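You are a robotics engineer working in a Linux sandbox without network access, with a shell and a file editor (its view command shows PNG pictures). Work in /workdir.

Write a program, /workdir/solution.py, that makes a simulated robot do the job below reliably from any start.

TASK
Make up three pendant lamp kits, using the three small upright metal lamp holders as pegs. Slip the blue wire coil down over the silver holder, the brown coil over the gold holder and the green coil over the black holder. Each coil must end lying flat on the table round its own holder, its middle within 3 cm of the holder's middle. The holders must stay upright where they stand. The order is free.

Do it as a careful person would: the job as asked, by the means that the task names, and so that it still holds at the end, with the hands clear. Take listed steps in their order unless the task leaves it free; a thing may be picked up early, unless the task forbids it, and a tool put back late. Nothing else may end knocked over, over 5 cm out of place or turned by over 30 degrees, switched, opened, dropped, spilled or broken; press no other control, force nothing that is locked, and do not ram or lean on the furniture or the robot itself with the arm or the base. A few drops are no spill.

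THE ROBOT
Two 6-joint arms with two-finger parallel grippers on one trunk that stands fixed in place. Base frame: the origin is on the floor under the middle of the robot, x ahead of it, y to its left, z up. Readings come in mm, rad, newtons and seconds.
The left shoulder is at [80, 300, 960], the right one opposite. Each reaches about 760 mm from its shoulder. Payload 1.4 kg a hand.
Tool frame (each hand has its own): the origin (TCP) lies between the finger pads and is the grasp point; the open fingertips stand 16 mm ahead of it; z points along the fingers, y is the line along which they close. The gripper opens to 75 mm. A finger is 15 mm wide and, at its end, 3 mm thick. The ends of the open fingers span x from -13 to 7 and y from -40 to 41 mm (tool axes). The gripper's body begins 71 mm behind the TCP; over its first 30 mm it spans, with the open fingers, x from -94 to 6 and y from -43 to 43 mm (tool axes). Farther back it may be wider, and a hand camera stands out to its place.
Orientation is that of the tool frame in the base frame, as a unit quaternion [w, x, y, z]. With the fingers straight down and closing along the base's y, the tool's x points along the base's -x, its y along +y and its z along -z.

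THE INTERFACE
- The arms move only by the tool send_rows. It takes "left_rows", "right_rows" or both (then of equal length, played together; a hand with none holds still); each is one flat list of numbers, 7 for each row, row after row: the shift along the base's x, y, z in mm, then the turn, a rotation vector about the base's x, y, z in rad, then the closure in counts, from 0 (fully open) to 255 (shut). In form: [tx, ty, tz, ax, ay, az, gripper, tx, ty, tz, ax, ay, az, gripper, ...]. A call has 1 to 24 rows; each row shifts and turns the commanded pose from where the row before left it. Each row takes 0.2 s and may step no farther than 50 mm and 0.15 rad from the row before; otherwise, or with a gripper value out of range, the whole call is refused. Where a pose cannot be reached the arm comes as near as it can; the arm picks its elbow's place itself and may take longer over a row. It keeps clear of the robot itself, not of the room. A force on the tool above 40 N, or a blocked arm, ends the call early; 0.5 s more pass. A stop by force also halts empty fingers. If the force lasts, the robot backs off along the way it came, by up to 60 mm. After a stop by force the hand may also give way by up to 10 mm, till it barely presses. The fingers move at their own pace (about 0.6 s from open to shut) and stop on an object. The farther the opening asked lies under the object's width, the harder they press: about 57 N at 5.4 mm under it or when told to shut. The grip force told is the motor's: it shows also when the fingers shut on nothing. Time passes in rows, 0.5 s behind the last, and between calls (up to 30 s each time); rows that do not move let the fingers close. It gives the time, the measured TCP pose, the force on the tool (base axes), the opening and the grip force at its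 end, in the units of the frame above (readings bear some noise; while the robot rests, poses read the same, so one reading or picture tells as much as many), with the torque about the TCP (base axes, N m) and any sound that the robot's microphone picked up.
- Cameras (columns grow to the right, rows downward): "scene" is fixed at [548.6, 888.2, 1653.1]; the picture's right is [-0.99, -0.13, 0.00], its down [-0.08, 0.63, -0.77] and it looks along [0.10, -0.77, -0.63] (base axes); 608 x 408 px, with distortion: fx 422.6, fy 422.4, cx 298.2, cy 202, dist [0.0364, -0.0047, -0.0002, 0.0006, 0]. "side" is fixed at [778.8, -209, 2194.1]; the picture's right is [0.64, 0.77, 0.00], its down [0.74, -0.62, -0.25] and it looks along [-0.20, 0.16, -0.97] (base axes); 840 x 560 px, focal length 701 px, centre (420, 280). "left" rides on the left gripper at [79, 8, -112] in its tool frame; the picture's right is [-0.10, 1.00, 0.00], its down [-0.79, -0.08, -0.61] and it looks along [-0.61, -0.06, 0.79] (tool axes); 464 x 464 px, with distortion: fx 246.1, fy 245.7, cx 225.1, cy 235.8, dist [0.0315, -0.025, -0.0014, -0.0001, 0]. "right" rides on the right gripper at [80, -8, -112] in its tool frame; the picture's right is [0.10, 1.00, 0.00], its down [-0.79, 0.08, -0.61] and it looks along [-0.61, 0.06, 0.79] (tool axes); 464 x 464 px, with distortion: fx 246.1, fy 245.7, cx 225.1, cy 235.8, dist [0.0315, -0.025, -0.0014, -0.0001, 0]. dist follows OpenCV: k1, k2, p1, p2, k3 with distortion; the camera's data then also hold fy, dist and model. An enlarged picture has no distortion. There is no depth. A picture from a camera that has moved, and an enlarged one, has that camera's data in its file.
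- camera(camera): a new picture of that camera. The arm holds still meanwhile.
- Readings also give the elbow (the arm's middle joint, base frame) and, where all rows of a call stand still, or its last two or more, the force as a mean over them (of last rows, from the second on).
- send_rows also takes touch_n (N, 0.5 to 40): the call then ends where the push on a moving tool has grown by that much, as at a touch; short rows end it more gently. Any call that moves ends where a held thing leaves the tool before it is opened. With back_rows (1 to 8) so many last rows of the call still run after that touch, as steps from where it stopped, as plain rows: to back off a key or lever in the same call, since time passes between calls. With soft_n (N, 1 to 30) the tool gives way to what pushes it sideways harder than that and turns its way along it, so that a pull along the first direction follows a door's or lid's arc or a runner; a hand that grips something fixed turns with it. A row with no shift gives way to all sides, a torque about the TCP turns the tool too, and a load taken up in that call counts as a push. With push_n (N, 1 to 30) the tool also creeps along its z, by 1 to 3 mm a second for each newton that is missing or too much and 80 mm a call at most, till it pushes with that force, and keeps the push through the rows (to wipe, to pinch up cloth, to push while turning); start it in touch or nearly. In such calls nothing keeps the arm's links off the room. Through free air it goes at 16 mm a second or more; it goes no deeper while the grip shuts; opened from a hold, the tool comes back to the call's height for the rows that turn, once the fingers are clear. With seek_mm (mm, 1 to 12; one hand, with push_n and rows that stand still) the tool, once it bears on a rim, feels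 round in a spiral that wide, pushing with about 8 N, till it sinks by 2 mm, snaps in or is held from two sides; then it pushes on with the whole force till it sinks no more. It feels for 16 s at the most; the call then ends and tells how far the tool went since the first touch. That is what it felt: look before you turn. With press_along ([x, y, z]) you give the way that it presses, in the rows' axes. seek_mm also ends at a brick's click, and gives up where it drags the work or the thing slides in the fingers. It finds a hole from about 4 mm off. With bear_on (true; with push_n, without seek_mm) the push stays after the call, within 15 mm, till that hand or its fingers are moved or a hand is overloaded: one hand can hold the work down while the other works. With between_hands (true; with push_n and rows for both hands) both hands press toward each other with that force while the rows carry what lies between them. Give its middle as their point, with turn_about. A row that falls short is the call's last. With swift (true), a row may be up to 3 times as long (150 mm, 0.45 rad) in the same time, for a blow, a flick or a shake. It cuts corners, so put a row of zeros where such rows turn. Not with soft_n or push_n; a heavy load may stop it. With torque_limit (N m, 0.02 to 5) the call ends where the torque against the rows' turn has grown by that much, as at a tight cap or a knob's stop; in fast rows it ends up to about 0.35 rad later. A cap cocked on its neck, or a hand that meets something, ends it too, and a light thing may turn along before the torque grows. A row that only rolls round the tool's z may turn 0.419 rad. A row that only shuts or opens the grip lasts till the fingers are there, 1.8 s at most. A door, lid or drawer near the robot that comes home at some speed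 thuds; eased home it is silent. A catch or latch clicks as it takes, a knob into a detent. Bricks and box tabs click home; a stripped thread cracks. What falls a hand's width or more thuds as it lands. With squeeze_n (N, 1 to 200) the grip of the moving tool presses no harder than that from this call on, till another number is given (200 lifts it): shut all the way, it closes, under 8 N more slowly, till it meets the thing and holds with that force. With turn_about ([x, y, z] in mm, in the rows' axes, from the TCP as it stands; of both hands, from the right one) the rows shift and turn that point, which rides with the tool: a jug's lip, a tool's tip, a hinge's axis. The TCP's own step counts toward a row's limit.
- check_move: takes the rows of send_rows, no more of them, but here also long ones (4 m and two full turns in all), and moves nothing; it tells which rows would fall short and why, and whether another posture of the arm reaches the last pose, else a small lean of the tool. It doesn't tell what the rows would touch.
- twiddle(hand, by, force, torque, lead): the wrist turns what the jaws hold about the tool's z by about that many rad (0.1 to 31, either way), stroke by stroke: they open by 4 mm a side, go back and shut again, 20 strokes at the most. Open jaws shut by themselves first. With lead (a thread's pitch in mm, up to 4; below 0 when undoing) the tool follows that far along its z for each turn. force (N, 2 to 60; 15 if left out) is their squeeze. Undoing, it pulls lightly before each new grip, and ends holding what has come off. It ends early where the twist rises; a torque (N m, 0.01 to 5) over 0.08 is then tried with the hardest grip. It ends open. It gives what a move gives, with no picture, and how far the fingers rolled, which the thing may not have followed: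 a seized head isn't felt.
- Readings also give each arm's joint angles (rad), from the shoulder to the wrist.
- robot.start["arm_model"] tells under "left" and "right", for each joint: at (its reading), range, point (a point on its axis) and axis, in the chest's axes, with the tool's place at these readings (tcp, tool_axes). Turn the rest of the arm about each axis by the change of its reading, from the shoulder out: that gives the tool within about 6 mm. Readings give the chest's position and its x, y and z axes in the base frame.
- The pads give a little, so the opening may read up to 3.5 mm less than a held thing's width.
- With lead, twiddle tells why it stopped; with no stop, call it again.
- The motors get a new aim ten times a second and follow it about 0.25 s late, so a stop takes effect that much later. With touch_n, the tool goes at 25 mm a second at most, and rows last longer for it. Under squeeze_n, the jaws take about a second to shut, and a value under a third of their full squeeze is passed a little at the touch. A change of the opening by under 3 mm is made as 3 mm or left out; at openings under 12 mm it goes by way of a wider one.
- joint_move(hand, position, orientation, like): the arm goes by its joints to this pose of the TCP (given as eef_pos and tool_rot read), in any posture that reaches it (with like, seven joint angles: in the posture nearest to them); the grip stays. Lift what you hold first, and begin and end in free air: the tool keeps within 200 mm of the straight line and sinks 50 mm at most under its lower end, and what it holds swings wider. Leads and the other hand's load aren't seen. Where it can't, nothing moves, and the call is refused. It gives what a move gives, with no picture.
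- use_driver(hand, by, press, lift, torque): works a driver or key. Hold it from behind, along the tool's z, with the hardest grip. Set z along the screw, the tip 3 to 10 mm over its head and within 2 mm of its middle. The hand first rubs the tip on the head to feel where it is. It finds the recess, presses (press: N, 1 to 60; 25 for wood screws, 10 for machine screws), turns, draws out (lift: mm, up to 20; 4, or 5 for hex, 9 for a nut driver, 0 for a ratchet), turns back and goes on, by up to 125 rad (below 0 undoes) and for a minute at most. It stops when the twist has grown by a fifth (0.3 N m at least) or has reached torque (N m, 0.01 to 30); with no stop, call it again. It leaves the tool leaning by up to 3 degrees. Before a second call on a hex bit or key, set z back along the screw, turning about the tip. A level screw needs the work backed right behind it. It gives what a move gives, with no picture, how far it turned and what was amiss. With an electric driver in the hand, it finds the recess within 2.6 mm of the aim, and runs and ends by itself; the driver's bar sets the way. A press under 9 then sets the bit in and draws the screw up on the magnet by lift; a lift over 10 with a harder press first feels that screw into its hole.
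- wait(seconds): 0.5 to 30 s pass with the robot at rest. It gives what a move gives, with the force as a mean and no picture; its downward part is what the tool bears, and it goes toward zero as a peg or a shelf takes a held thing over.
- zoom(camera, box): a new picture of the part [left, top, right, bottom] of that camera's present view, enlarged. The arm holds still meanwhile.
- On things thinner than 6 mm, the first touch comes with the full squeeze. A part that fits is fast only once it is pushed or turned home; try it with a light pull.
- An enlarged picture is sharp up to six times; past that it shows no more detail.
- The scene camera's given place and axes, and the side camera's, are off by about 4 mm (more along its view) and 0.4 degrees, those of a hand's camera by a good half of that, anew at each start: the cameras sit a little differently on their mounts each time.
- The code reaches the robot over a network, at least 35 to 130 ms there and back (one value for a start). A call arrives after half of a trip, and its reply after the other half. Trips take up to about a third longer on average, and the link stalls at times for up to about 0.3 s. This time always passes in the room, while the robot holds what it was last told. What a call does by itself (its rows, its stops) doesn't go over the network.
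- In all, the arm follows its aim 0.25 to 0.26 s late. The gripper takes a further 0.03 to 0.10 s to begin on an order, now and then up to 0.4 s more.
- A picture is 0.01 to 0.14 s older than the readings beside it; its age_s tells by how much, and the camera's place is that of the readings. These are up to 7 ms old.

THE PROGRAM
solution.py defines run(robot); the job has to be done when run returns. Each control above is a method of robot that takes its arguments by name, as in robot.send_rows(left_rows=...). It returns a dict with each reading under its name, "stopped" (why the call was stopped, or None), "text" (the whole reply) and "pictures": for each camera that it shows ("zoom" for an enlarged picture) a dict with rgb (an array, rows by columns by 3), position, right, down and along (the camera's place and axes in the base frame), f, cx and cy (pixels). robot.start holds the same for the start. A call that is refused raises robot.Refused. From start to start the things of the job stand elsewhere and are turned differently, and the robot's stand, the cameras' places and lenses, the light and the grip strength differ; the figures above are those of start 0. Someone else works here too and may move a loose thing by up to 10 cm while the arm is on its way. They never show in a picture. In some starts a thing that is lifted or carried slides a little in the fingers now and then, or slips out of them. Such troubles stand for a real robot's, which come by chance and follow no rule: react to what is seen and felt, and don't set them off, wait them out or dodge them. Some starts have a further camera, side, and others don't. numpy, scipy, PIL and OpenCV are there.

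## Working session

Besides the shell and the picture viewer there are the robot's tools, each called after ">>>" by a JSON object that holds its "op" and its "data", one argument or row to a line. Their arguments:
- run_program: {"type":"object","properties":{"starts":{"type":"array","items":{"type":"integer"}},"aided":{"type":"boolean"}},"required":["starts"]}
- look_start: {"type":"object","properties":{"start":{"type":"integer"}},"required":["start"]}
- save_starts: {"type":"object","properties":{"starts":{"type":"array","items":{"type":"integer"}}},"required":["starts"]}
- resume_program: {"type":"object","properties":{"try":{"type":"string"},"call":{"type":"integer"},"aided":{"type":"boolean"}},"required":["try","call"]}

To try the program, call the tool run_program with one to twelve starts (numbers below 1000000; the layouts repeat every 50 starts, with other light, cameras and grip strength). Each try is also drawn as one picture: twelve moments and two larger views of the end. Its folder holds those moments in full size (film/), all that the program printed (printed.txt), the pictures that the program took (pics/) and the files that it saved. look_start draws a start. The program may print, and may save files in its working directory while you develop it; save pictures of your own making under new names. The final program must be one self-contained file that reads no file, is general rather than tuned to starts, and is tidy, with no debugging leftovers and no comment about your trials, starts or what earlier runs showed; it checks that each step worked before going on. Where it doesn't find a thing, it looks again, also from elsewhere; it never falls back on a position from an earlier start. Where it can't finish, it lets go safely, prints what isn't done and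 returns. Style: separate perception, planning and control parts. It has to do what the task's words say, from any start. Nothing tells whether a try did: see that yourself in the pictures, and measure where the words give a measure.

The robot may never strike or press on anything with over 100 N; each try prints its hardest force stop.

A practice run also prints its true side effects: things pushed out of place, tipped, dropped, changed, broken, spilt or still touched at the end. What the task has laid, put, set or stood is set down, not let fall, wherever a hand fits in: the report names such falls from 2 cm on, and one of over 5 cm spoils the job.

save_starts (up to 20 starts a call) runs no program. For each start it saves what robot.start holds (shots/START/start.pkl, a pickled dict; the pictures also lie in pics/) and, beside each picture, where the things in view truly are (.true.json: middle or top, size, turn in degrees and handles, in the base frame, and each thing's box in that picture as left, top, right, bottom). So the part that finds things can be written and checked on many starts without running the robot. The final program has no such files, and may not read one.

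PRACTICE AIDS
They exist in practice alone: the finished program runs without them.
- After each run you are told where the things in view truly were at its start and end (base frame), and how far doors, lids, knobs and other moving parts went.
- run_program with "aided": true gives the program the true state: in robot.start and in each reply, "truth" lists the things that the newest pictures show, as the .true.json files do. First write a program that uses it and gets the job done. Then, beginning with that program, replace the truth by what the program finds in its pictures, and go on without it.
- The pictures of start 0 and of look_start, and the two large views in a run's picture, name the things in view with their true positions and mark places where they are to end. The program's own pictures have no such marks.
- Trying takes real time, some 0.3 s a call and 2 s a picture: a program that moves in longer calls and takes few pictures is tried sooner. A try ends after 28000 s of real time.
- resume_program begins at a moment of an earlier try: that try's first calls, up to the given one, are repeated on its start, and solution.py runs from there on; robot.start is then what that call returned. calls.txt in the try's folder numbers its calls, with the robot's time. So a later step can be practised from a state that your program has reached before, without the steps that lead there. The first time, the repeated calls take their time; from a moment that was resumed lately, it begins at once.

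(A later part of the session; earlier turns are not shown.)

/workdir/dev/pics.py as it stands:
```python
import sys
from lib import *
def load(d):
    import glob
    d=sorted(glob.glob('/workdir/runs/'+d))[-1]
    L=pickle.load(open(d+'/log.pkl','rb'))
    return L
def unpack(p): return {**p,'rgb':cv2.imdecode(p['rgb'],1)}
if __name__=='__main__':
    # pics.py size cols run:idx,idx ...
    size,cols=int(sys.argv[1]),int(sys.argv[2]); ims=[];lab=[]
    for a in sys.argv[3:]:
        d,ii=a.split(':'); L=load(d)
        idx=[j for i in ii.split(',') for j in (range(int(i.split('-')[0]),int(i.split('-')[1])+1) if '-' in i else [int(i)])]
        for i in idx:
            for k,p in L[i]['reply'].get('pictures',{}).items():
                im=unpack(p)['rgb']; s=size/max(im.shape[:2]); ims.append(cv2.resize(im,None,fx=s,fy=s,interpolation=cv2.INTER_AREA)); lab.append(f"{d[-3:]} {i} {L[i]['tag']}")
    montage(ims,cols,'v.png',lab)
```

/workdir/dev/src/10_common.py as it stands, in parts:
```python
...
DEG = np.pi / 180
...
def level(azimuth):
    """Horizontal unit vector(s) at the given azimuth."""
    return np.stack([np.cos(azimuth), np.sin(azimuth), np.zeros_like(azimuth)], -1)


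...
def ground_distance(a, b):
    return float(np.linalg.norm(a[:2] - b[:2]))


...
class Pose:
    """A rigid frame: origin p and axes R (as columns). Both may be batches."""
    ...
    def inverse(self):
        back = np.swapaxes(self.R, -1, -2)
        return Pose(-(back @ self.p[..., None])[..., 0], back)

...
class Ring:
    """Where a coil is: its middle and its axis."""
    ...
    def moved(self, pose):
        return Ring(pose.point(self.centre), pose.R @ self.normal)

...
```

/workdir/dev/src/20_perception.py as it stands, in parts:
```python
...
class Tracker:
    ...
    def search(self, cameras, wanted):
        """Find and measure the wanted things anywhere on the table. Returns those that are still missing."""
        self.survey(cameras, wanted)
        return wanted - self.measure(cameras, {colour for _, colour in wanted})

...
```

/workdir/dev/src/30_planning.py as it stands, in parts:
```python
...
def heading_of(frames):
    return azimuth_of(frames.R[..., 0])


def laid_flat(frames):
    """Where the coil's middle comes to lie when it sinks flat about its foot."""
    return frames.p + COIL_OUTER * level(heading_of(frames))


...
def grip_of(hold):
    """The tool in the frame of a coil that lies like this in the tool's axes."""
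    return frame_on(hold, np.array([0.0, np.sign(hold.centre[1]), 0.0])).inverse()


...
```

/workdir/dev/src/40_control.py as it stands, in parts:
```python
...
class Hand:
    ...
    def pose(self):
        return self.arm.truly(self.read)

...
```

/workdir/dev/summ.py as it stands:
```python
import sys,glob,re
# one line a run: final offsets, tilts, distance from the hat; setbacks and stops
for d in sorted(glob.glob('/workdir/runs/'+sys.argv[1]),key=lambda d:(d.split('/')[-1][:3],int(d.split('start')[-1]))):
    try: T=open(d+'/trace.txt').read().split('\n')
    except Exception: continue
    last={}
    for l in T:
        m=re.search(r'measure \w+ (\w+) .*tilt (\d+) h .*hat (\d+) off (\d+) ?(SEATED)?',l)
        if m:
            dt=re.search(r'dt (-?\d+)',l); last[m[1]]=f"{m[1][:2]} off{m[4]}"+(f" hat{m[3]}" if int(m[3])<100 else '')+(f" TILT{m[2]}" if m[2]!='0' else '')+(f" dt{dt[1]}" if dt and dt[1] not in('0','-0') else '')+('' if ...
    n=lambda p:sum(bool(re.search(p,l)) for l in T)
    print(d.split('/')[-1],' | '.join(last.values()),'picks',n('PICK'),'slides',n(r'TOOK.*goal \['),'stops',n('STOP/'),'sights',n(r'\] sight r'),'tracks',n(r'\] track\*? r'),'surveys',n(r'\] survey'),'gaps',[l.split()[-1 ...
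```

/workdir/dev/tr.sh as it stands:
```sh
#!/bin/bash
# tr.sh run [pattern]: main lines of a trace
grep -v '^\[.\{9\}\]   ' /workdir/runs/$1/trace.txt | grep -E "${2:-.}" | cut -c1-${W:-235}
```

>>> {"op": "run_program", "data": {
  "starts": [55,56,60,63,57,59],
  "aided": true
}}

```text
start 55: the program ran to its end; ended at 195 s after 134 calls; force stops 0; side effects: none; picture: runs/010_start55/film.png
truly, at the start (base frame, mm): wire coil middle [463.0, 214.0, 895.0], turned 104.0 degrees; store table top [630.0, -50.0, 880.0], turned -90.0 degrees; wire coil middle [442.0, 3.0, 895.0], turned -87.0 degrees; wire coil middle [465.0, -282.0, 895.0], turned 89.0 degrees; lamp holder middle [620.0, -366.0, 911.0], turned -180.0 degrees; lamp holder middle [673.0, 212.0, 911.0], turned -180.0 degrees; lamp holder middle [580.0, 33.0, 911.0], turned -180.0 degrees
truly, at the end (base frame, mm): wire coil middle [685.0, 214.0, 895.0], turned 74.0 degrees; store table top [630.0, -50.0, 880.0], turned -90.0 degrees; wire coil middle [594.0, 46.0, 895.0], turned -117.0 degrees; wire coil middle [627.0, -361.0, 895.0], turned 75.0 degrees; lamp holder middle [620.0, -366.0, 911.0], turned -180.0 degrees

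start 56: the program ran to its end; ended at 219 s after 153 calls; force stops 0; side effects: none; picture: runs/010_start56/film.png
truly, at the start (base frame, mm): wire coil middle [479.0, 304.0, 895.0], turned -59.0 degrees; store table top [630.0, -50.0, 880.0], turned -90.0 degrees; wire coil middle [544.0, -50.0, 895.0], turned -163.0 degrees; wire coil middle [458.0, -296.0, 895.0], turned -85.0 degrees; lamp holder middle [690.0, 205.0, 911.0], turned -180.0 degrees
truly, at the end (base frame, mm): wire coil middle [710.0, 201.0, 895.0], turned -77.0 degrees; store table top [630.0, -50.0, 880.0], turned -90.0 degrees; wire coil middle [702.0, -14.0, 895.0], turned -149.0 degrees; wire coil middle [776.0, -238.0, 895.0], turned -47.0 degrees

start 60: the program ran to its end; ended at 261 s after 182 calls; force stops 0; side effects: none; picture: runs/010_start60/film.png
truly, at the start (base frame, mm): wire coil middle [423.0, 232.0, 895.0], turned -58.0 degrees; store table top [630.0, -50.0, 880.0], turned -90.0 degrees; wire coil middle [485.0, -13.0, 895.0], turned 76.0 degrees; wire coil middle [421.0, -244.0, 895.0], turned 138.0 degrees; lamp holder middle [584.0, 319.0, 911.0], turned -180.0 degrees
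truly, at the end (base frame, mm): wire coil middle [595.0, 321.0, 895.0], turned -62.0 degrees; store table top [630.0, -50.0, 880.0], turned -90.0 degrees; wire coil middle [718.0, -4.0, 895.0], turned 86.0 degrees; wire coil middle [759.0, -239.0, 895.0], turned 121.0 degrees; lamp holder middle [584.0, 319.0, 911.0], turned -180.0 degrees
A setback with the green coil: stopped in row 5 (right hand): the held thing left the tool; the commanded pose is now the measured one.

start 63: the program ran to its end; ended at 326 s after 239 calls; force stops 0; side effects: none; picture: runs/010_start63/film.png
truly, at the start (base frame, mm): wire coil middle [469.0, 215.0, 895.0], turned -80.0 degrees; store table top [630.0, -150.0, 880.0], turned -90.0 degrees; wire coil middle [398.0, -111.0, 895.0], turned -89.0 degrees; wire coil middle [448.0, -418.0, 895.0], turned 164.0 degrees; lamp holder middle [571.0, 74.0, 911.0], turned -180.0 degrees; lamp holder middle [727.0, -374.0, 911.0], turned -180.0 degrees
truly, at the end (base frame, mm): wire coil middle [584.0, 64.0, 895.0], turned -48.0 degrees; store table top [630.0, -150.0, 880.0], turned -90.0 degrees; wire coil middle [775.0, -92.0, 895.0], turned -85.0 degrees; wire coil middle [731.0, -349.0, 895.0], turned 175.0 degrees
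A setback with the blue coil: stopped in row 10 (left hand): the held thing left the tool; the commanded pose is now the measured one.

start 57: the program ran to its end; ended at 655 s after 524 calls; force stops 0; side effects: none; picture: runs/010_start57/film.png
truly, at the start (base frame, mm): wire coil middle [466.0, 340.0, 895.0], turned -166.0 degrees; store table top [630.0, -50.0, 880.0], turned -90.0 degrees; wire coil middle [455.0, 98.0, 895.0], turned -118.0 degrees; wire coil middle [496.0, -303.0, 895.0], turned 96.0 degrees
truly, at the end (base frame, mm): wire coil middle [766.0, 254.0, 895.0], turned -172.0 degrees; store table top [630.0, -50.0, 880.0], turned -90.0 degrees; wire coil middle [740.0, 28.0, 895.0], turned -138.0 degrees; wire coil middle [781.0, -249.0, 895.0], turned 86.0 degrees
A setback with the green coil: the fingers couldn't be set on its wall.
A setback with the green coil: the fingers couldn't be set on its wall.
A setback with the green coil: the fingers couldn't be set on its wall.

start 59: the program ran to its end; ended at 196 s after 135 calls; force stops 0; side effects: none; picture: runs/010_start59/film.png
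truly, at the start (base frame, mm): wire coil middle [415.0, 199.0, 895.0], turned 87.0 degrees; store table top [580.0, -50.0, 880.0], turned -90.0 degrees; wire coil middle [441.0, -15.0, 895.0], turned 21.0 degrees; wire coil middle [410.0, -240.0, 895.0], turned 82.0 degrees; lamp holder middle [678.0, 227.0, 911.0], turned -180.0 degrees; lamp holder middle [600.0, -11.0, 911.0], turned -180.0 degrees
truly, at the end (base frame, mm): wire coil middle [683.0, 229.0, 895.0], turned 107.0 degrees; store table top [580.0, -50.0, 880.0], turned -90.0 degrees; wire coil middle [610.0, 1.0, 895.0], turned 49.0 degrees; wire coil middle [640.0, -274.0, 895.0], turned 70.0 degrees; lamp holder middle [638.0, -292.0, 911.0], turned -180.0 degrees
```

```bash
cd /workdir/dev; python3 summ.py '010*'; W=190 ./tr.sh 010_start57 | sed -n '/PICK green/,$p' | grep -v 'measure scene b' | head -70
```

```text
010_start55 bl off13 | br off20 | gr off8 hat74 picks 3 slides 0 stops 0 sights 4 tracks 17 surveys 1 gaps ['22.0', '22.0', '22.0']  cpu 50
010_start56 bl off17 | br off12 | gr off22 hat85 picks 3 slides 0 stops 0 sights 3 tracks 21 surveys 1 gaps ['23.4', '22.1', '22.4']  cpu 54
010_start57 bl off23 | br off19 | gr off17 hat77 picks 8 slides 2 stops 3 sights 25 tracks 32 surveys 4 gaps ['22.0', '22.0', '22.0', '31.8', '27.5']  cpu 184
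010_start59 bl off6 | br off15 | gr off18 hat81 picks 3 slides 0 stops 0 sights 3 tracks 18 surveys 1 gaps ['22.0', '22.0', '22.0']  cpu 48
010_start60 bl off11 | br off12 | gr off10 hat91 picks 4 slides 0 stops 1 sights 6 tracks 18 surveys 3 gaps ['22.2', '21.9', '21.9', '21.9']  cpu 68
010_start63 bl off16 | br off11 | gr off22 hat81 picks 5 slides 1 stops 1 sights 7 tracks 28 surveys 1 gaps ['21.9', '21.9', '21.9', '21.9', '32.4']  cpu 86
[157 195.4] PICK green right cost 3.4 heading 29 side 1 lean 16 cant 0 goal None
[161 203.5] sight ring [ 501.4 -292.9  894.5] tilt 0 h 0 err [ 5.4 10.1 -0.5] dt 0 holder [ 770.5 -257.5] RELERR [ 1.9 -0.4] tie 96 shift [ 5.4  8.7 -1.9] skew [2.7 0.1 0. ]
[168 212.9] TOOK green right cost 3.4 heading 29 side 1 lean 16 cant 0 goal None gap 22.0
[172 215.4] track ring [ 497.6 -290.4  922.6] tilt 1 h 27 err [ 5.6 14.6  2.6] dt -0 holder [ 770.5 -257.5] RELERR [2.1 4.1] shift [ 3.2 15.9  1.2] skew [ 3.2  0.3 -0. ] grip [15.5  3.9 16.2
[177 222.4] track ring [ 700.  -267.8  976. ] tilt 44 h 34 err [ 3.  16.2  3. ] dt -0 holder [ 770. -257.] RELERR [-0.   5.2] shift [-1.1 13.3  0.6] skew [ 2.5  1.2 -0.4] grip [15.3  3.5 15.
[177 222.4] hook heading 19 tilt 44 depth 68 aside -15
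[180 225.1] track ring [ 743.9 -251.4  967.3] tilt 44 h 25 err [ 2.9 14.6  2.3] dt -0 holder [ 769.5 -257. ] RELERR [0.4 3.6] shift [-1.2 12.5 -0.1] skew [ 2.7  1.1 -0.3] grip [15.4  3.4 15.
[184 229.0] track* ring [ 746.8 -252.4  945.6] tilt 45 h 2 err [ 2.8 12.6  0.6] dt 0 holder [ 790.5 -265. ] RELERR [-20.7   9.6] shift [-0.8 10.   0.1] skew [3.1 0.7 0. ] grip [14.6  3.8 16.
[191 235.9] track ring [ 764.7 -254.7  968.8] tilt 43 h 27 err [ 2.7 13.3  0.8] dt 0 holder [ 790.5 -265. ] RELERR [-20.8  10.3] shift [-0.2 13.7 -1.8] skew [ 2.9  1.2 -0.1] grip [15.7  3.6 
[195 240.0] track* ring [ 766.2 -259.5  945.1] tilt 45 h 2 err [ 2.2 12.5  1.1] dt 1 holder [ 788.  -262.5] RELERR [-18.8   7. ] shift [-0.9 12.9 -0.8] skew [ 3.1  0.6 -0. ] grip [14.5  3.4 
[195 240.0] HOOKED True room 14
[203 257.5] measure scene green ['coil', 'holder'] ring [ 797.  -249.5  900. ] tilt 4 h 0 err [ 3.  10.5 -0. ] dt 0 holder [ 778. -255.] RELERR [-8.  -2.5] tie 90 hat 66 off 20 
[203 257.5] PICK green right cost 10.3 heading -30 side -1 lean 48 cant 30 goal [ 0. 24. 20.]
[207 267.6] sight ring [ 800.4 -256.4  894.5] tilt 0 h 0 err [ 6.4  3.6 -5.5] dt -4 holder [ 778. -255.] RELERR [ 3.4 -7.4] tie 90 shift [ 8.5 -4.2 -3.9] skew [4.4 1.8 0. ]
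[220 280.1] sight ring [ 800.5 -260.3  894.5] tilt 0 h 0 err [ 6.5 -0.3 -5.5] dt -4 holder [ 778. -255.] RELERR [  3.5 -11.3] tie 90 shift [ 8.6 -4.3 -4.9] skew [ 4.6  1.9 -0. ]
[231 291.8] sight ring [ 800.7 -260.2  894.5] tilt 0 h 0 err [ 6.7 -0.2 -5.5] dt -4 holder [ 778. -255.] RELERR [  3.7 -11.2] tie 90 shift [ 8.7 -4.2 -4.7] skew [ 4.5  1.9 -0. ]
[243 304.2] sight ring [ 798.9 -256.3  894.5] tilt 0 h 0 err [ 4.9  3.7 -5.5] dt -4 holder [ 778. -255.] RELERR [ 1.9 -7.3] tie 90 shift [ 6.7  0.4 -5.2] skew [4.6 1.8 0. ]
[256 317.3] sight ring [ 798.8 -256.7  894.5] tilt 0 h 0 err [ 4.8  3.3 -5.5] dt -4 holder [ 778. -255.] RELERR [ 1.8 -7.7] tie 90 shift [ 6.7  0.3 -4.3] skew [4.7 1.9 0. ]
[267 329.2] sight ring [ 797.7 -255.6  894.5] tilt 0 h 0 err [ 3.7  4.4 -5.5] dt -4 holder [ 778. -255.] RELERR [ 0.7 -6.6] tie 90 shift [ 6.7  0.4 -4.4] skew [4.6 1.9 0. ]
[274 339.6] take SETBACK the fingers couldn't be set on its wall
[280 346.4] measure scene green ['holder'] ring [ 797.7 -255.6  894.5] tilt 0 h 0 err [ 3.7  4.4 -5.5] dt -4 holder [ 778.5 -254.5] RELERR [ 0.2 -7.1] tie 90 hat 60 off 19 SEATED
[283 346.4] survey scene 1 {'green': array([ 800.2, -256.4]), 'blue': array([768.9, 258.4]), 'brown': array([743. ,  35.8])} {'green': array([ 778.5, -254.5]), 'brown': array([735.,  54.]), 
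[284 346.4] measure scene green ['coil', 'holder'] ring [ 796.8 -249.3  899.9] tilt 4 h 0 err [ 2.8 10.7 -0.1] dt 0 holder [ 778.5 -254. ] RELERR [-0.7 -1.3] tie 90 hat 67 off 19 
[284 346.4] PICK green right cost 10.2 heading -30 side -1 lean 48 cant 30 goal [ 0.  24.  19.9]
[288 359.8] sight ring [ 800.  -255.4  894.5] tilt 0 h 0 err [ 6.   4.6 -5.5] dt -4 holder [ 778.5 -254. ] RELERR [ 2.5 -7.4] tie 90 shift [ 7.9 -3.1 -4.9] skew [4.4 1.9 0. ]
[301 373.1] sight ring [ 799.6 -258.1  894.5] tilt 0 h 0 err [ 5.6  1.9 -5.5] dt -4 holder [ 778.5 -254. ] RELERR [  2.1 -10.1] tie 90 shift [ 8.1 -3.4 -2.7] skew [ 4.6  2.1 -0. ]
[313 385.7] sight ring [ 799.9 -255.8  894.5] tilt 0 h 0 err [ 5.9  4.2 -5.5] dt -4 holder [ 778.5 -254. ] RELERR [ 2.4 -7.8] tie 90 shift [ 8.3 -0.  -4.9] skew [4.7 1.9 0. ]
[324 397.4] sight ring [ 799.9 -256.5  894.5] tilt 0 h 0 err [ 5.9  3.5 -5.5] dt -4 holder [ 778.5 -254. ] RELERR [ 2.4 -8.5] tie 90 shift [ 8.4 -0.1 -4.6] skew [4.7 1.9 0. ]
[333 407.3] sight ring [ 796.6 -257.6  894.5] tilt 0 h 0 err [ 2.6  2.4 -5.5] dt -4 holder [ 778.5 -254. ] RELERR [-0.9 -9.6] tie 90 shift [ 4.7 -0.9 -4.8] skew [4.6 1.7 0. ]
[344 419.3] sight ring [ 799.5 -255.6  894.5] tilt 0 h 0 err [ 5.5  4.4 -5.5] dt -4 holder [ 778.5 -254. ] RELERR [ 2.  -7.6] tie 90 shift [ 8.   1.1 -5. ] skew [4.6 1.7 0. ]
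[351 429.2] take SETBACK the fingers couldn't be set on its wall
[357 435.9] measure scene green ['holder'] ring [ 799.5 -255.6  894.5] tilt 0 h 0 err [ 5.5  4.4 -5.5] dt -4 holder [ 778.  -254.5] RELERR [ 2.5 -7.1] tie 90 hat 60 off 22 SEATED
[360 435.9] survey scene 1 {'green': array([ 800.1, -256.2]), 'blue': array([768.7, 259. ]), 'brown': array([742.7,  36.5])} {'green': array([ 778. , -254.5]), 'brown': array([735.,  54.]), 
[361 435.9] measure scene green ['holder'] ring [ 800.1 -256.2  894.5] tilt 0 h 0 err [ 6.1  3.8 -5.5] dt -4 holder [ 779. -254.] RELERR [ 2.1 -8.2] tie 0 hat 60 off 21 SEATED
[365 447.1] survey scene 1 {'green': array([ 799.6, -256.1]), 'blue': array([768.7, 259. ]), 'brown': array([742.7,  36.5])} {'green': array([ 779., -254.]), 'brown': array([735.,  54.]), 'b
[366 447.1] measure scene green ['coil', 'holder'] ring [ 796.7 -248.6  900. ] tilt 4 h 0 err [ 2.7 11.4 -0. ] dt 0 holder [ 778. -254.] RELERR [-0.3 -0.6] tie 90 hat 67 off 19 
[368 455.4] PICK green right cost 10.2 heading -30 side -1 lean 48 cant 30 goal [ 0. 24. 20.]
[372 460.9] sight ring [ 800.1 -254.9  894.5] tilt 0 h 0 err [ 6.1  5.1 -5.5] dt -4 holder [ 778. -254.] RELERR [ 3.1 -6.9] tie 90 shift [ 9.  -3.3 -3.2] skew [4.4 2.1 0. ]
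[384 472.6] sight ring [ 800.  -260.1  894.5] tilt 0 h 0 err [ 6.  -0.1 -5.5] dt -4 holder [ 778. -254.] RELERR [  3.  -12.1] tie 90 shift [ 8.8 -3.6 -5.1] skew [4.7 1.9 0. ]
[395 484.3] sight ring [ 800.3 -255.   894.5] tilt 0 h 0 err [ 6.3  5.  -5.5] dt -4 holder [ 778. -254.] RELERR [ 3.3 -7. ] tie 90 shift [ 8.3  1.3 -4.8] skew [4.6 1.9 0. ]
[408 497.1] sight ring [ 799.8 -255.3  894.5] tilt 0 h 0 err [ 5.8  4.7 -5.5] dt -4 holder [ 778. -254.] RELERR [ 2.8 -7.3] tie 90 shift [ 8.   0.8 -4.5] skew [4.6 1.9 0. ]
[419 508.7] sight ring [ 796.6 -257.2  894.5] tilt 0 h 0 err [ 2.6  2.8 -5.5] dt -4 holder [ 778. -254.] RELERR [-0.4 -9.2] tie 90 shift [ 4.9 -0.6 -4.8] skew [4.7 1.7 0. ]
[430 521.1] sight ring [ 799.2 -255.5  894.5] tilt 0 h 0 err [ 5.2  4.5 -5.5] dt -4 holder [ 778. -254.] RELERR [ 2.2 -7.5] tie 90 shift [ 7.6  1.3 -4.5] skew [4.8 1.8 0. ]
[439 533.4] take SETBACK the fingers couldn't be set on its wall
[445 540.1] measure scene green ['coil', 'holder'] ring [ 796.7 -248.7  899.9] tilt 4 h 0 err [ 2.7 11.3 -0.1] dt 0 holder [ 778. -253.] RELERR [-0.3 -1.7] tie 90 hat 67 off 19 
[445 540.1] PICK green right cost 10.4 heading -30 side -1 lean 48 cant 30 goal [ 0.  24.  19.9]
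[449 550.4] sight ring [ 796.3 -256.8  894.5] tilt 0 h 0 err [ 2.3  3.2 -5.5] dt -4 holder [ 778. -253.] RELERR [-0.7 -9.8] tie 90 shift [ 4.8 -4.5 -3.9] skew [4.4 1.7 0. ]
[459 561.3] sight ring [ 796.2 -256.9  894.5] tilt 0 h 0 err [ 2.2  3.1 -5.5] dt -4 holder [ 778. -253.] RELERR [-0.8 -9.9] tie 90 shift [ 4.2 -0.1 -5.1] skew [ 4.5  2.  -0. ]
[468 575.6] TOOK green right cost 10.4 heading -30 side -1 lean 48 cant 30 goal [ 0.  24.  19.9] gap 31.8
[470 575.6] track* ring [ 795.5 -248.3  899.9] tilt 4 h -0 err [ 3.5 10.7 -1.1] dt 0 holder [ 777.5 -254. ] RELERR [ 1.  -1.3] shift [ 5.4  4.4 -3.9] skew [5.1 0.8 0. ] grip [14.8 -2.2 24.5]
[473 579.5] track* ring [ 785.3 -244.4  901. ] tilt 5 h -0 err [ 3.3 11.6  0. ] dt 0 holder [ 778. -254.] RELERR [ 0.3 -0.4] shift [ 5.4  4.4 -3.9] skew [5.1 0.8 0. ] grip [14.   1.9 25.3] 0
[476 582.3] track* ring [ 780.7 -240.8  900.6] tilt 5 h -0 err [ 3.7 11.2 -0.4] dt 1 holder [ 779. -254.] RELERR [-0.3 -0.8] shift [ 5.4  4.4 -3.9] skew [5.1 0.8 0. ] grip [13.2  2.1 25.5] 0
[483 595.7] measure scene green ['coil', 'holder'] ring [ 780.2 -241.5  897.9] tilt 3 h 0 err [ 3.2 10.5 -1.1] dt 1 holder [ 778.5 -254.5] RELERR [-0.3 -1. ] tie 88 hat 74 off 13 
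[483 595.7] PICK green right cost 9.2 heading -32 side -1 lean 48 cant 30 goal [ 0.  24.  17.9]
[487 606.8] sight ring [ 780.  -246.1  894.5] tilt 0 h 0 err [ 3.   5.9 -4.5] dt -2 holder [ 778.5 -254.5] RELERR [-0.5 -5.6] tie 88 shift [ 3.5  1.1 -5.7] skew [ 3.1 -0.3  0. ]
[500 619.5] sight ring [ 780.1 -246.2  894.5] tilt 0 h 0 err [ 3.1  5.8 -4.5] dt -2 holder [ 778.5 -254.5] RELERR [-0.4 -5.7] tie 88 shift [ 3.6  4.7 -6.3] skew [ 3.1 -0.2 -0. ]
[515 638.2] TOOK green right cost 9.2 heading -32 side -1 lean 48 cant 30 goal [ 0.  24.  17.9] gap 27.5
[517 638.2] track* ring [ 784.7 -238.4  895. ] tilt 0 h 0 err [ 3.7 10.6  0. ] dt 0 holder [ 778.  -254.5] RELERR [ 0.7 -0.9] shift [-0.7 -3.6 -4.1] skew [ 3.8 -0.6  0. ] grip [11.1 -5.6 30.
[524 651.7] measure scene green ['coil', 'holder'] ring [ 784.6 -238.9  894.5] tilt 0 h 0 err [ 3.6 10.1 -0.5] dt 0 holder [ 778.5 -254.5] RELERR [ 0.1 -1.4] tie 86 hat 77 off 17 SEATED
[524 651.7] cpu 184
```

```bash
cd /workdir/dev; awk -F'[][ ]+' '$2>=180 && $2<=222' ../runs/010_start57/trace.txt | cut -c1-170; python3 pics.py 420 3 010_start57:183,184,206,207,216,458
```

```text
[180 225.1]       fit [244] sup 0.88 mis 12 [-0.1 -0.8 -0.7] 0.2
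[180 225.1]       holder 608 black 0.65 [-0.5  0. ]
[180 225.1] track ring [ 743.9 -251.4  967.3] tilt 44 h 25 err [ 2.9 14.6  2.3] dt -0 holder [ 769.5 -257. ] RELERR [0.4 3.6] shift [-1.2 12.5 -0.1] skew [ 2.7  1.1 -0.3]
[181 227.7]     lower 5 off [2.4 0.7 5.6] lag [-0.1 -0.1 -0.6 -0.   0.5  0. ] trim [ 0.2  0.8  1.3 -0.4  0.2  0.5]
[182 229.0]     lower 4 off [2.6 0.5 3.5] lag [-0.   0.  -0.3 -0.5  0.3  0.1] trim [ 0.2  0.8  1.3 -0.4  0.2  0.5]
[183 229.0]       fit [245] sup 0.75 mis 6 [ 1.  -0.   0.1] 0.3
[183 229.0]       fit [245] sup 0.75 mis 6 [-9.1  0.5  9.6] 0.3
[183 229.0]       fit [245] sup 0.75 mis 8 [-19.3   1.1  19.1] 0.3
[184 229.0]       fit [223] sup 0.79 mis 13 [-0.  -2.6  0.4] 0.6
[184 229.0]       holder 608 None
[184 229.0]       holder 464 black 0.61 [21. -8.]
[184 229.0] track* ring [ 746.8 -252.4  945.6] tilt 45 h 2 err [ 2.8 12.6  0.6] dt 0 holder [ 790.5 -265. ] RELERR [-20.7   9.6] shift [-0.8 10.   0.1] skew [3.1 0.7 0. ]
[185 232.5]     lift 6 off [ 1.6 -0.6 -7.9] lag [-0.1  1.  -0.2 -0.6  0.1 -0.1] trim [0. 0. 0. 0. 0. 0.]
[186 233.3]     lift 1 off [ 1.1 -0.7 -2.9] lag [-0.1  0.6 -0.7  0.3  0.1 -0.1] trim [ 0.1 -0.8  0.1  0.5 -0.1  0.1]
[187 234.2]     hook_on 2 off [ 2.9  2.5 28. ] lag [ 0.2 -2.1 -0.6 -0.2  0.1  0.1] trim [ 0.1 -0.8  0.1  0.5 -0.1  0.1]
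[188 235.2]     hook_on 1 off [0.2 0.8 4.4] lag [ 0.1 -0.2 -0.6  0.5 -0.1 -0.1] trim [-0.1  0.9  0.6  0.6 -0.2  0. ]
[189 235.9]     hook_on 1 off [-0.1 -0.2  1. ] lag [ 0.1 -0.1 -0.1  0.1 -0.3 -0.1] trim [-0.2  1.   1.   0.2 -0.1  0.1]
[190 235.9]       fit [249] sup 0.83 mis 6 [-1.1 -0.2 -0.4] 0.4
[190 235.9]       fit [249] sup 0.83 mis 6 [-11.1   0.4   9.3] 0.4
[190 235.9]       fit [249] sup 0.83 mis 8 [-21.2   1.1  19. ] 0.4
[191 235.9]       fit [193] sup 0.83 mis 12 [ 1.   3.8 -2.4] 0.6
[191 235.9]       holder 608 None
[191 235.9]       holder 464 None
[191 235.9] track ring [ 764.7 -254.7  968.8] tilt 43 h 27 err [ 2.7 13.3  0.8] dt 0 holder [ 790.5 -265. ] RELERR [-20.8  10.3] shift [-0.2 13.7 -1.8] skew [ 2.9  1.2 -0
[192 238.6]     lower 5 off [ 1.7 -0.7  4.3] lag [-0.1  0.3 -1.5  1.1  0.1  0.1] trim [-0.2  1.   1.   0.2 -0.1  0.1]
[193 240.0]     lower 4 off [ 1.9 -0.5  2. ] lag [-0.1  0.3 -0.8  0.3  0.2  0.2] trim [-0.2  1.   1.   0.2 -0.1  0.1]
[194 240.0]       fit [243] sup 0.88 mis 6 [0.9 0.5 0.6] 0.5
[194 240.0]       fit [243] sup 0.88 mis 7 [-9.3  1.  10.2] 0.4
[194 240.0]       fit [243] sup 0.88 mis 9 [-19.3   1.6  19.8] 0.3
[195 240.0]       fit [231] sup 0.71 mis 14 [-1.2 -1.   0.5] 0.6
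[195 240.0]       holder 608 None
[195 240.0]       holder 464 black 0.52 [-2.5  2.5]
[195 240.0] track* ring [ 766.2 -259.5  945.1] tilt 45 h 2 err [ 2.2 12.5  1.1] dt 1 holder [ 788.  -262.5] RELERR [-18.8   7. ] shift [-0.9 12.9 -0.8] skew [ 3.1  0.6 -0
[195 240.0] HOOKED True room 14
[198 251.3]     park 7 off [ 3.3 -0.1 -6.1] lag [-0.   1.2 -0.7 -0.3  0.1 -0.1] trim [0. 0. 0. 0. 0. 0.]
[200 257.5]     transit 25 off [ 2.5 -0.9 -0.9] lag [ 0.1  0.7 -0.4 -0.1 -0.  -0.2] trim [0. 0. 0. 0. 0. 0.]
[201 257.5]       holder 608 silver 0.79 [-0.5 -0.5]
[201 257.5]       fit [244] sup 1.00 mis 11 [-1.9  2.2  0.3] 0.0
[202 257.5]       holder 608 gold 0.84 [0. 0.]
[202 257.5]       fit [207] sup 0.96 mis 13 [ 2.1 -1.8  0.2] 0.0
[203 257.5]       holder 608 black 0.69 [-10.    7.5]
[203 257.5]       fit [229] sup 0.46 mis 32 [1.  2.8 0.9] 0.1
[203 257.5] measure scene blue ['coil', 'holder'] ring [769.  258.5 894.5] tilt 0 h 0 err [ 3.   4.5 -0.5] dt 0 holder [747. 266.] RELERR [ 1.  -0.5] tie 8 hat 163 off 23
[203 257.5] measure scene brown ['coil', 'holder'] ring [743.1  36.  894.5] tilt 0 h 0 err [ 3.1  8.  -0.5] dt 0 holder [735.   53.5] RELERR [0.1 0.5] tie 42 hat 189 off 
[203 257.5] measure scene green ['coil', 'holder'] ring [ 797.  -249.5  900. ] tilt 4 h 0 err [ 3.  10.5 -0. ] dt 0 holder [ 778. -255.] RELERR [-8.  -2.5] tie 90 hat 66 
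[203 257.5] PICK green right cost 10.3 heading -30 side -1 lean 48 cant 30 goal [ 0. 24. 20.]
[205 267.6]     transit 14 off [-0.8 -2.7  1.8] lag [-0.1 -0.3  0.1  0.3 -0.4  0.1] trim [0. 0. 0. 0. 0. 0.]
[206 267.6]       fit [162] sup 0.71 mis 9 [ -8.9 -18.1   8.4] 4.8
[207 267.6]       fit [232] sup 0.46 mis 31 [ 4.4 -0.8  0.9] 0.1
[207 267.6] sight ring [ 800.4 -256.4  894.5] tilt 0 h 0 err [ 6.4  3.6 -5.5] dt -4 holder [ 778. -255.] RELERR [ 3.4 -7.4] tie 90 shift [ 8.5 -4.2 -3.9] skew [4.4 1.8 0.
[208 271.0]     straddle 1 off [ 2.3 -0.1 -7.2] lag [-0.   1.4 -1.4  0.5 -0.   0.3] trim [0. 0. 0. 0. 0. 0.]
[209 271.7]     straddle 1 off [-0.  -0.1 -5. ] lag [ 0.   0.1  0.8 -0.7 -0.1 -0.1] trim [ 0.  -1.1  1.1 -0.4  0.  -0.2]
[210 272.5]     straddle 1 off [-0.9  0.2 -6.1] lag [ 0.1  0.2  0.6 -0.2 -0.2 -0.2] trim [ 0.  -1.2  0.4  0.2  0.1 -0.2]
[211 273.2]     straddle 1 off [1.2 0.1 8.2] lag [ 0.  -0.  -1.4  0.9 -0.1 -0.1] trim [-0.1 -1.4 -0.   0.3  0.2 -0. ]
[212 274.0]     straddle 1 off [0.3 0.3 3.6] lag [ 0.  -0.2 -0.3  0.2  0.1 -0. ] trim [-0.1 -1.4  1.1 -0.4  0.3  0.1]
[213 275.7]     straddle 6 off [-2.1 -2.3 11.7] lag [-0.3 -1.9  1.6 -0.2  0.6 -0.6] trim [-0.1 -1.4  1.1 -0.4  0.3  0.1]
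[214 276.5]     straddle 1 off [ 0.9 -1.9  4.5] lag [-0.2 -0.4  0.2 -0.3  0.1 -0.2] trim [ 0.2  0.2 -0.2 -0.2 -0.1  0.5]
[215 277.2]     straddle 1 off [ 1.3 -0.8  2.3] lag [-0.1  0.2 -0.7  0.2  0.1  0. ] trim [ 0.3  0.5 -0.3  0.  -0.2  0.7]
[216 277.2]       fit [163] sup 0.17 mis 11 [ -70.9 -128.    16.5] 9.9
[217 279.3]     straddle 6 off [  3.1   4.4 -15.5] lag [ 0.5  2.1 -1.1 -0.1 -0.7  0.5] trim [ 0.3  0.5 -0.3  0.  -0.2  0.7]
[218 280.1]     transit 1 off [  0.7   1.3 -11.4] lag [ 0.1  1.2 -0.3  0.  -0.1  0.1] trim [0. 0. 0. 0. 0. 0.]
[219 280.1]       fit [161] sup 0.67 mis 8 [ -9.9 -17.9   1.1] 0.2
[220 280.1]       fit [228] sup 0.38 mis 30 [-1.8 -4.1  0.9] 0.1
[220 280.1]       holder 464 None
[220 280.1] sight ring [ 800.5 -260.3  894.5] tilt 0 h 0 err [ 6.5 -0.3 -5.5] dt -4 holder [ 778. -255.] RELERR [  3.5 -11.3] tie 90 shift [ 8.6 -4.3 -4.9] skew [ 4.6  1.
[221 283.8]     straddle 2 off [  0.8   1.1 -13.6] lag [ 0.1  1.2  0.2 -0.5 -0.2  0.3] trim [0. 0. 0. 0. 0. 0.]
[222 284.6]     straddle 1 off [ 0.6  0.3 -3.9] lag [ 0.   0.5 -0.1 -0.1  0.   0.1] trim [-0.1 -1.  -0.1  0.4  0.2 -0.3]
```

View /workdir/dev/v.png

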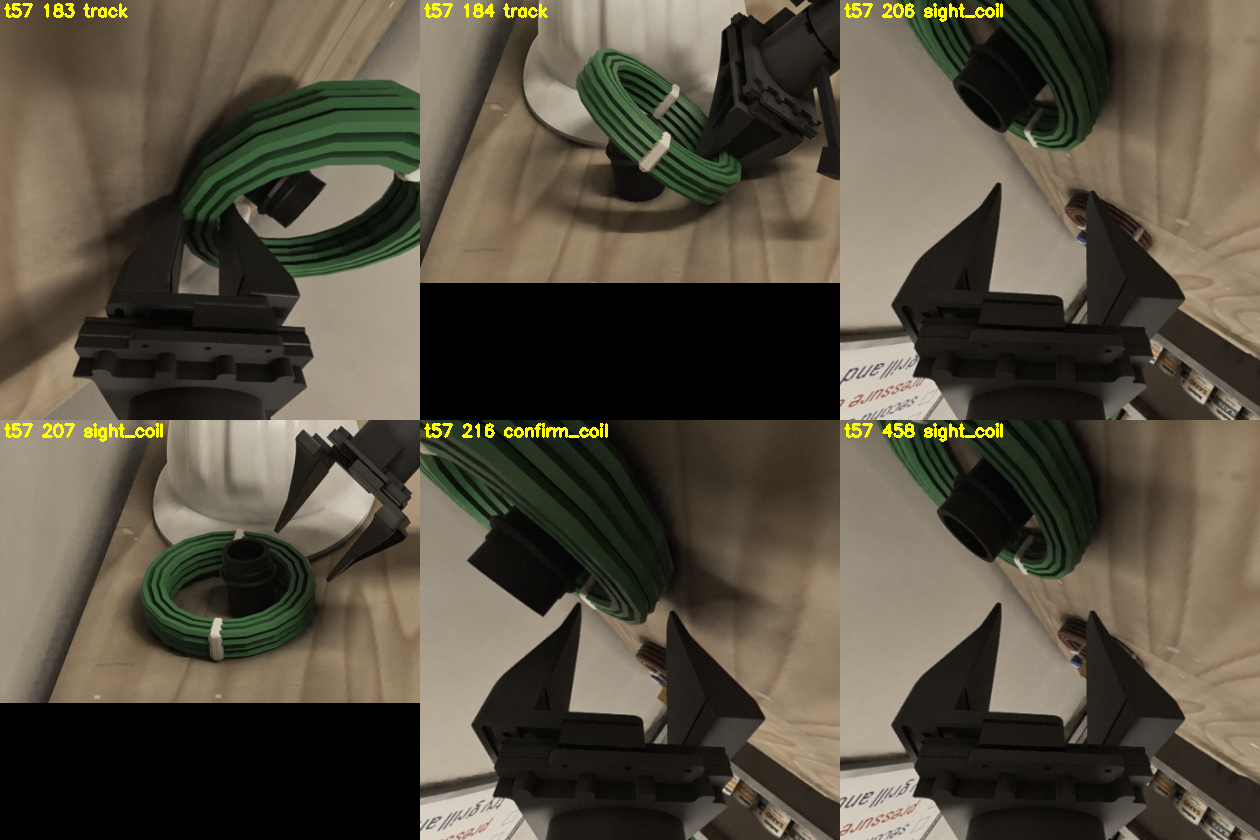

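```bash
cd /workdir/dev; python3 - <<'E'
import re,glob,numpy as np
for d in sorted(glob.glob('../runs/0[01][09]_*')):
    T=open(d+'/trace.txt').read().split('\n'); out=[]
    for l in T:
        m=re.search(r'\[ *(\d+).*holder (\d+) (\w+) ([\d.]+) \[(.*)\]',l)
        if m:
            v=np.array(m[5].split(),float)
            if np.linalg.norm(v)>3.5: out.append(f'{m[1]}:{m[2]} {m[3][:2]} {m[4]} {np.round(v)}')
    print(d[-7:],' | '.join(out))
E
cat > rel.py <<'E'
from pics import *
import glob
# for each release: believed and true foot-to-holder geometry, and where the coil came to lie
for d in sorted(glob.glob('../runs/'+sys.argv[1])):
    L=load(d.split('/')[-1]); out=[]
    for i,e in enumerate(L):
        if e['tag']=='release' and L[i-1]['tag']=='track':
            n=[k for k in e['kw']][0].split('_')[0]; h=e['state']['hands'][n]
            hold=Ring(*h['hold']); pose=Pose(*h['pose']); fr=pose@grip_of(hold).inverse(); r=hold.moved(pose)
            if r.tilt<20*DEG: continue
            c=min(e['state']['holders'],key=lambda c:ground_distance(e['state']['holders'][c],r.centre)); H=e['state']['holders'][c]
            j=next(j for j in range(i,len(L)) if L[j]['tag'] in('next_pick','take') or j==len(L)-1); W=L[j]['state']
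            def tr(rng,name,p):
                o=[o for k in rng for o in L[k]['reply'].get('truth',[]) if L[k]['reply'].get('pictures') and o['name']==name and ground_distance(np.array(o['centre']),p)<60]
                return np.array(o[0]['centre']) if o else None
            tc=tr(range(i-1,i-4,-1),'wire coil',r.centre); th=tr(range(i-1,-1,-1),'lamp holder',H)
            ax=np.array([level(heading_of(fr)),level(heading_of(fr)+np.pi/2)])
            f=lambda v:'(%3.0f,%3.0f)'%tuple(ax@v)
            out.append(f"{c[:2]} t{r.tilt/DEG:.0f} aim{f(laid_flat(fr)-H)} err{f(r.centre-tc-H+th) if tc is not None and th is not None else '(   ?   )'} end{f(W['coils'][c][0]-W['holders'][c])} mv{ground_distance(W['holders'][c],H):.0f}")
    print(d[-11:],' | '.join(out))
E
python3 rel.py '0[01][09]_*'
```

```text
start13 54:608 si 0.56 [2. 4.] | 146:464 bl 0.65 [ 6. -2.] | 152:464 bl 0.68 [-4.  2.]
start19 
_start2 
_start3 
_start6 
_start8 
start55 113:464 bl 0.77 [ 7. -6.] | 116:464 bl 0.62 [-12.  11.] | 119:464 bl 0.61 [ 4. -1.] | 123:608 si 0.67 [ 2. -3.]
start56 29:464 si 0.65 [18. 18.] | 32:464 si 0.59 [ 6. -1.] | 35:464 si 0.54 [-6.  4.] | 39:464 si 0.57 [-14. -15.] | 44:608 si 0.62 [ 0. -4.] | 127:464 bl 0.76 [ 4. 14.] | 135:608 bl 0.68 [ -4. -14.] | 141:464 bl 0.65 [4. 8.] | 145:608 bl 0.53 [-4. -8.]
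start57 29:464 si 0.69 [8. 2.] | 32:608 si 0.69 [-8. -2.] | 110:464 go 0.67 [ 3. -6.] | 123:464 go 0.52 [10. -6.] | 128:608 go 0.53 [-12.  11.] | 137:464 go 0.57 [ 10. -10.] | 141:608 go 0.52 [-10.  10.] | 184:464 bl 0.61 [21. -8.] | 195:464 bl 0.52 [-2.  2.] | 203:608 bl 0.69 [-10.   8.]
start59 32:464 si 0.52 [-6.  9.] | 41:464 si 0.62 [  6. -11.] | 46:464 si 0.58 [-3.  6.] | 50:464 si 0.71 [ 3. -6.] | 76:608 go 0.53 [  5. -16.] | 84:608 go 0.82 [-4. 16.] | 116:464 bl 0.76 [11.  0.] | 120:608 si 0.81 [-10.  -0.]
start60 52:464 si 0.65 [  8. -10.] | 56:608 si 0.57 [-8. 10.] | 61:464 si 0.67 [ 0. -4.] | 65:608 si 0.60 [-1.  4.]
start63 121:464 go 0.72 [-0.  6.] | 128:608 go 0.54 [ 0. -6.] | 134:464 go 0.62 [12. 47.] | 138:464 go 0.60 [4. 8.] | 146:464 go 0.74 [ -6. -36.] | 152:608 go 0.66 [-2. -8.] | 193:464 bl 0.61 [26.  2.] | 196:464 bl 0.62 [-6. -0.] | 200:464 si 0.58 [ 8. -6.] | 207:608 bl 0.78 [-18.   7.] | 211:464 bl 0.54 [-12. -10.] | 223:608 bl 0.76 [12.  9.]
009_start13 bl t32 aim(  6,  1) err(  0,  1) end(  6,  2) mv0 | br t45 aim(  1, -4) err( -2, -1) end(  6, -3) mv0 | gr t37 aim( 11, 11) err( -1,  1) end( 11, 11) mv0
009_start19 bl t32 aim(  7,  1) err( -1, -0) end( 12,  6) mv0 | gr t32 aim(  7, -1) err( -1,  1) end( 15, -3) mv1 | br t57 aim(  6,  2) err(  1,  2) end(  3, -3) mv0
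/009_start2 bl t33 aim( 10,  1) err(  1,  1) end( 10, -0) mv1 | gr t32 aim(  2, 10) err(  0,  1) end(  7, 13) mv1 | br t44 aim(  7,  1) err(  0, -1) end(  8, -2) mv0
/009_start3 br t31 aim(  6, -0) err(  0,  1) end(  5,  1) mv1 | bl t36 aim(  8, -1) err(  1,  1) end( 13, -4) mv1 | gr t44 aim(  4, -3) err( -1, -0) end(  4, -3) mv0
/009_start6 bl t32 aim(  6, -1) err( -1,  0) end( 11, -2) mv0 | gr t44 aim( 10, 11) err(  1, -0) end(  3,  9) mv0 | br t35 aim(  4, -1) err( -1, -2) end(  9, -0) mv1
/009_start8 gr t32 aim(  8, -1) err(  0,  0) end(  9, -2) mv0 | bl t32 aim(  8, -0) err( -0, -0) end( 14, -4) mv0 | br t48 aim(  6, -1) err(  1, -1) end(  9, -1) mv1
010_start55 bl t32 aim(  4,  1) err( -0,  0) end( 12,  4) mv1 | br t38 aim( 14,  2) err( -1, -1) end( 19,  0) mv0 | gr t31 aim(  2,  4) err(  2,  0) end(  2,  4) mv0
010_start56 bl t36 aim(  4, -2) err( -1,  1) end( 15, -5) mv1 | br t37 aim(  8, -3) err( -0,  2) end( 12, -2) mv1 | gr t43 aim( 11, 15) err( -0,  0) end( 11, 15) mv0
010_start57 bl t37 aim( 13, -3) err( -1,  1) end( 23, -4) mv1 | br t45 aim( 10, -8) err( -1,  2) end( 14,-14) mv0 | gr t45 aim( 13, 10) err(-15, 13) end( 20, -1) mv12
010_start59 bl t36 aim(  5,  3) err( -1,  1) end(  5,  3) mv3 | br t33 aim( 12,  2) err( -0, -2) end( 14,  5) mv0 | gr t33 aim( 11, 15) err(  1,  1) end( 11, 15) mv0
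010_start60 bl t37 aim(  7,  1) err(  1,  0) end( 11,  3) mv1 | gr t40 aim(  2,  2) err( -0, -0) end( 10,  3) mv0 | br t39 aim(  0, -2) err( -4, -3) end( 12,  3) mv0
010_start63 bl t32 aim(  9, -5) err( -0, -1) end( 16, -4) mv0 | br t52 aim(  2,-11) err(  1,  2) end(  2,-10) mv0 | gr t38 aim(  9, 17) err(-21, 16) end( 17,  3) mv19
```

```bash
cd /workdir/dev; ls; wc -l src/*; cat build.sh; cat ed.py
```

```text
base.py
build.sh
calls.py
cam.py
col.py
data.py
ed.py
geo.py
kin.py
kin2.py
layouts.pkl
lib.py
m1.png
m2.png
m3.png
montage.py
ov.py
p1.py
p2.py
p3.py
pics.py
reach.py
rel.py
show.py
src
src_v1
summ.py
t1.py
t10.py
t11.py
t12.py
t13.py
t14.py
t15.py
t16.py
t17.py
t18.py
t19.py
t2.py
t20.py
t21.py
t22.py
t3.py
t4.py
t5.py
t6.py
t7.py
t8.py
t9.py
tr.sh
tracing.py
truth.py
v.png
v2.png
z1.png
  235 src/10_common.py
  576 src/20_perception.py
  471 src/30_planning.py
  175 src/40_control.py
  208 src/50_job.py
 1665 total
#!/bin/bash
# build.sh [dev [hidden cameras]] : concatenates the sources into solution.py
cd /workdir/dev
cat src/*.py > ../solution.py
if [ "$1" = dev ]; then echo "HIDE='$2'.split()" >> ../solution.py; cat tracing.py >> ../solution.py; [ -n "$3" ] && cat $3 >> ../solution.py; fi
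python3 -c "import ast;ast.parse(open('../solution.py').read())" && wc -l ../solution.py
def sub(f,a,b):
    f='/workdir/dev/src/'+{'c':'10_common.py','p':'20_perception.py','l':'30_planning.py','h':'40_control.py','j':'50_job.py'}[f]
    s=open(f).read(); assert s.count(a)==1,(f,s.count(a),a); open(f,'w').write(s.replace(a,b))
def between(f,a,b,new):
    f='/workdir/dev/src/'+{'c':'10_common.py','p':'20_perception.py','l':'30_planning.py','h':'40_control.py','j':'50_job.py'}[f]
    s=open(f).read(); assert s.count(a)==1,(f,s.count(a),a); i=s.index(a); j=s.index(b,i+1) if b else len(s); open(f,'w').write(s[:i]+new+s[j:])
```

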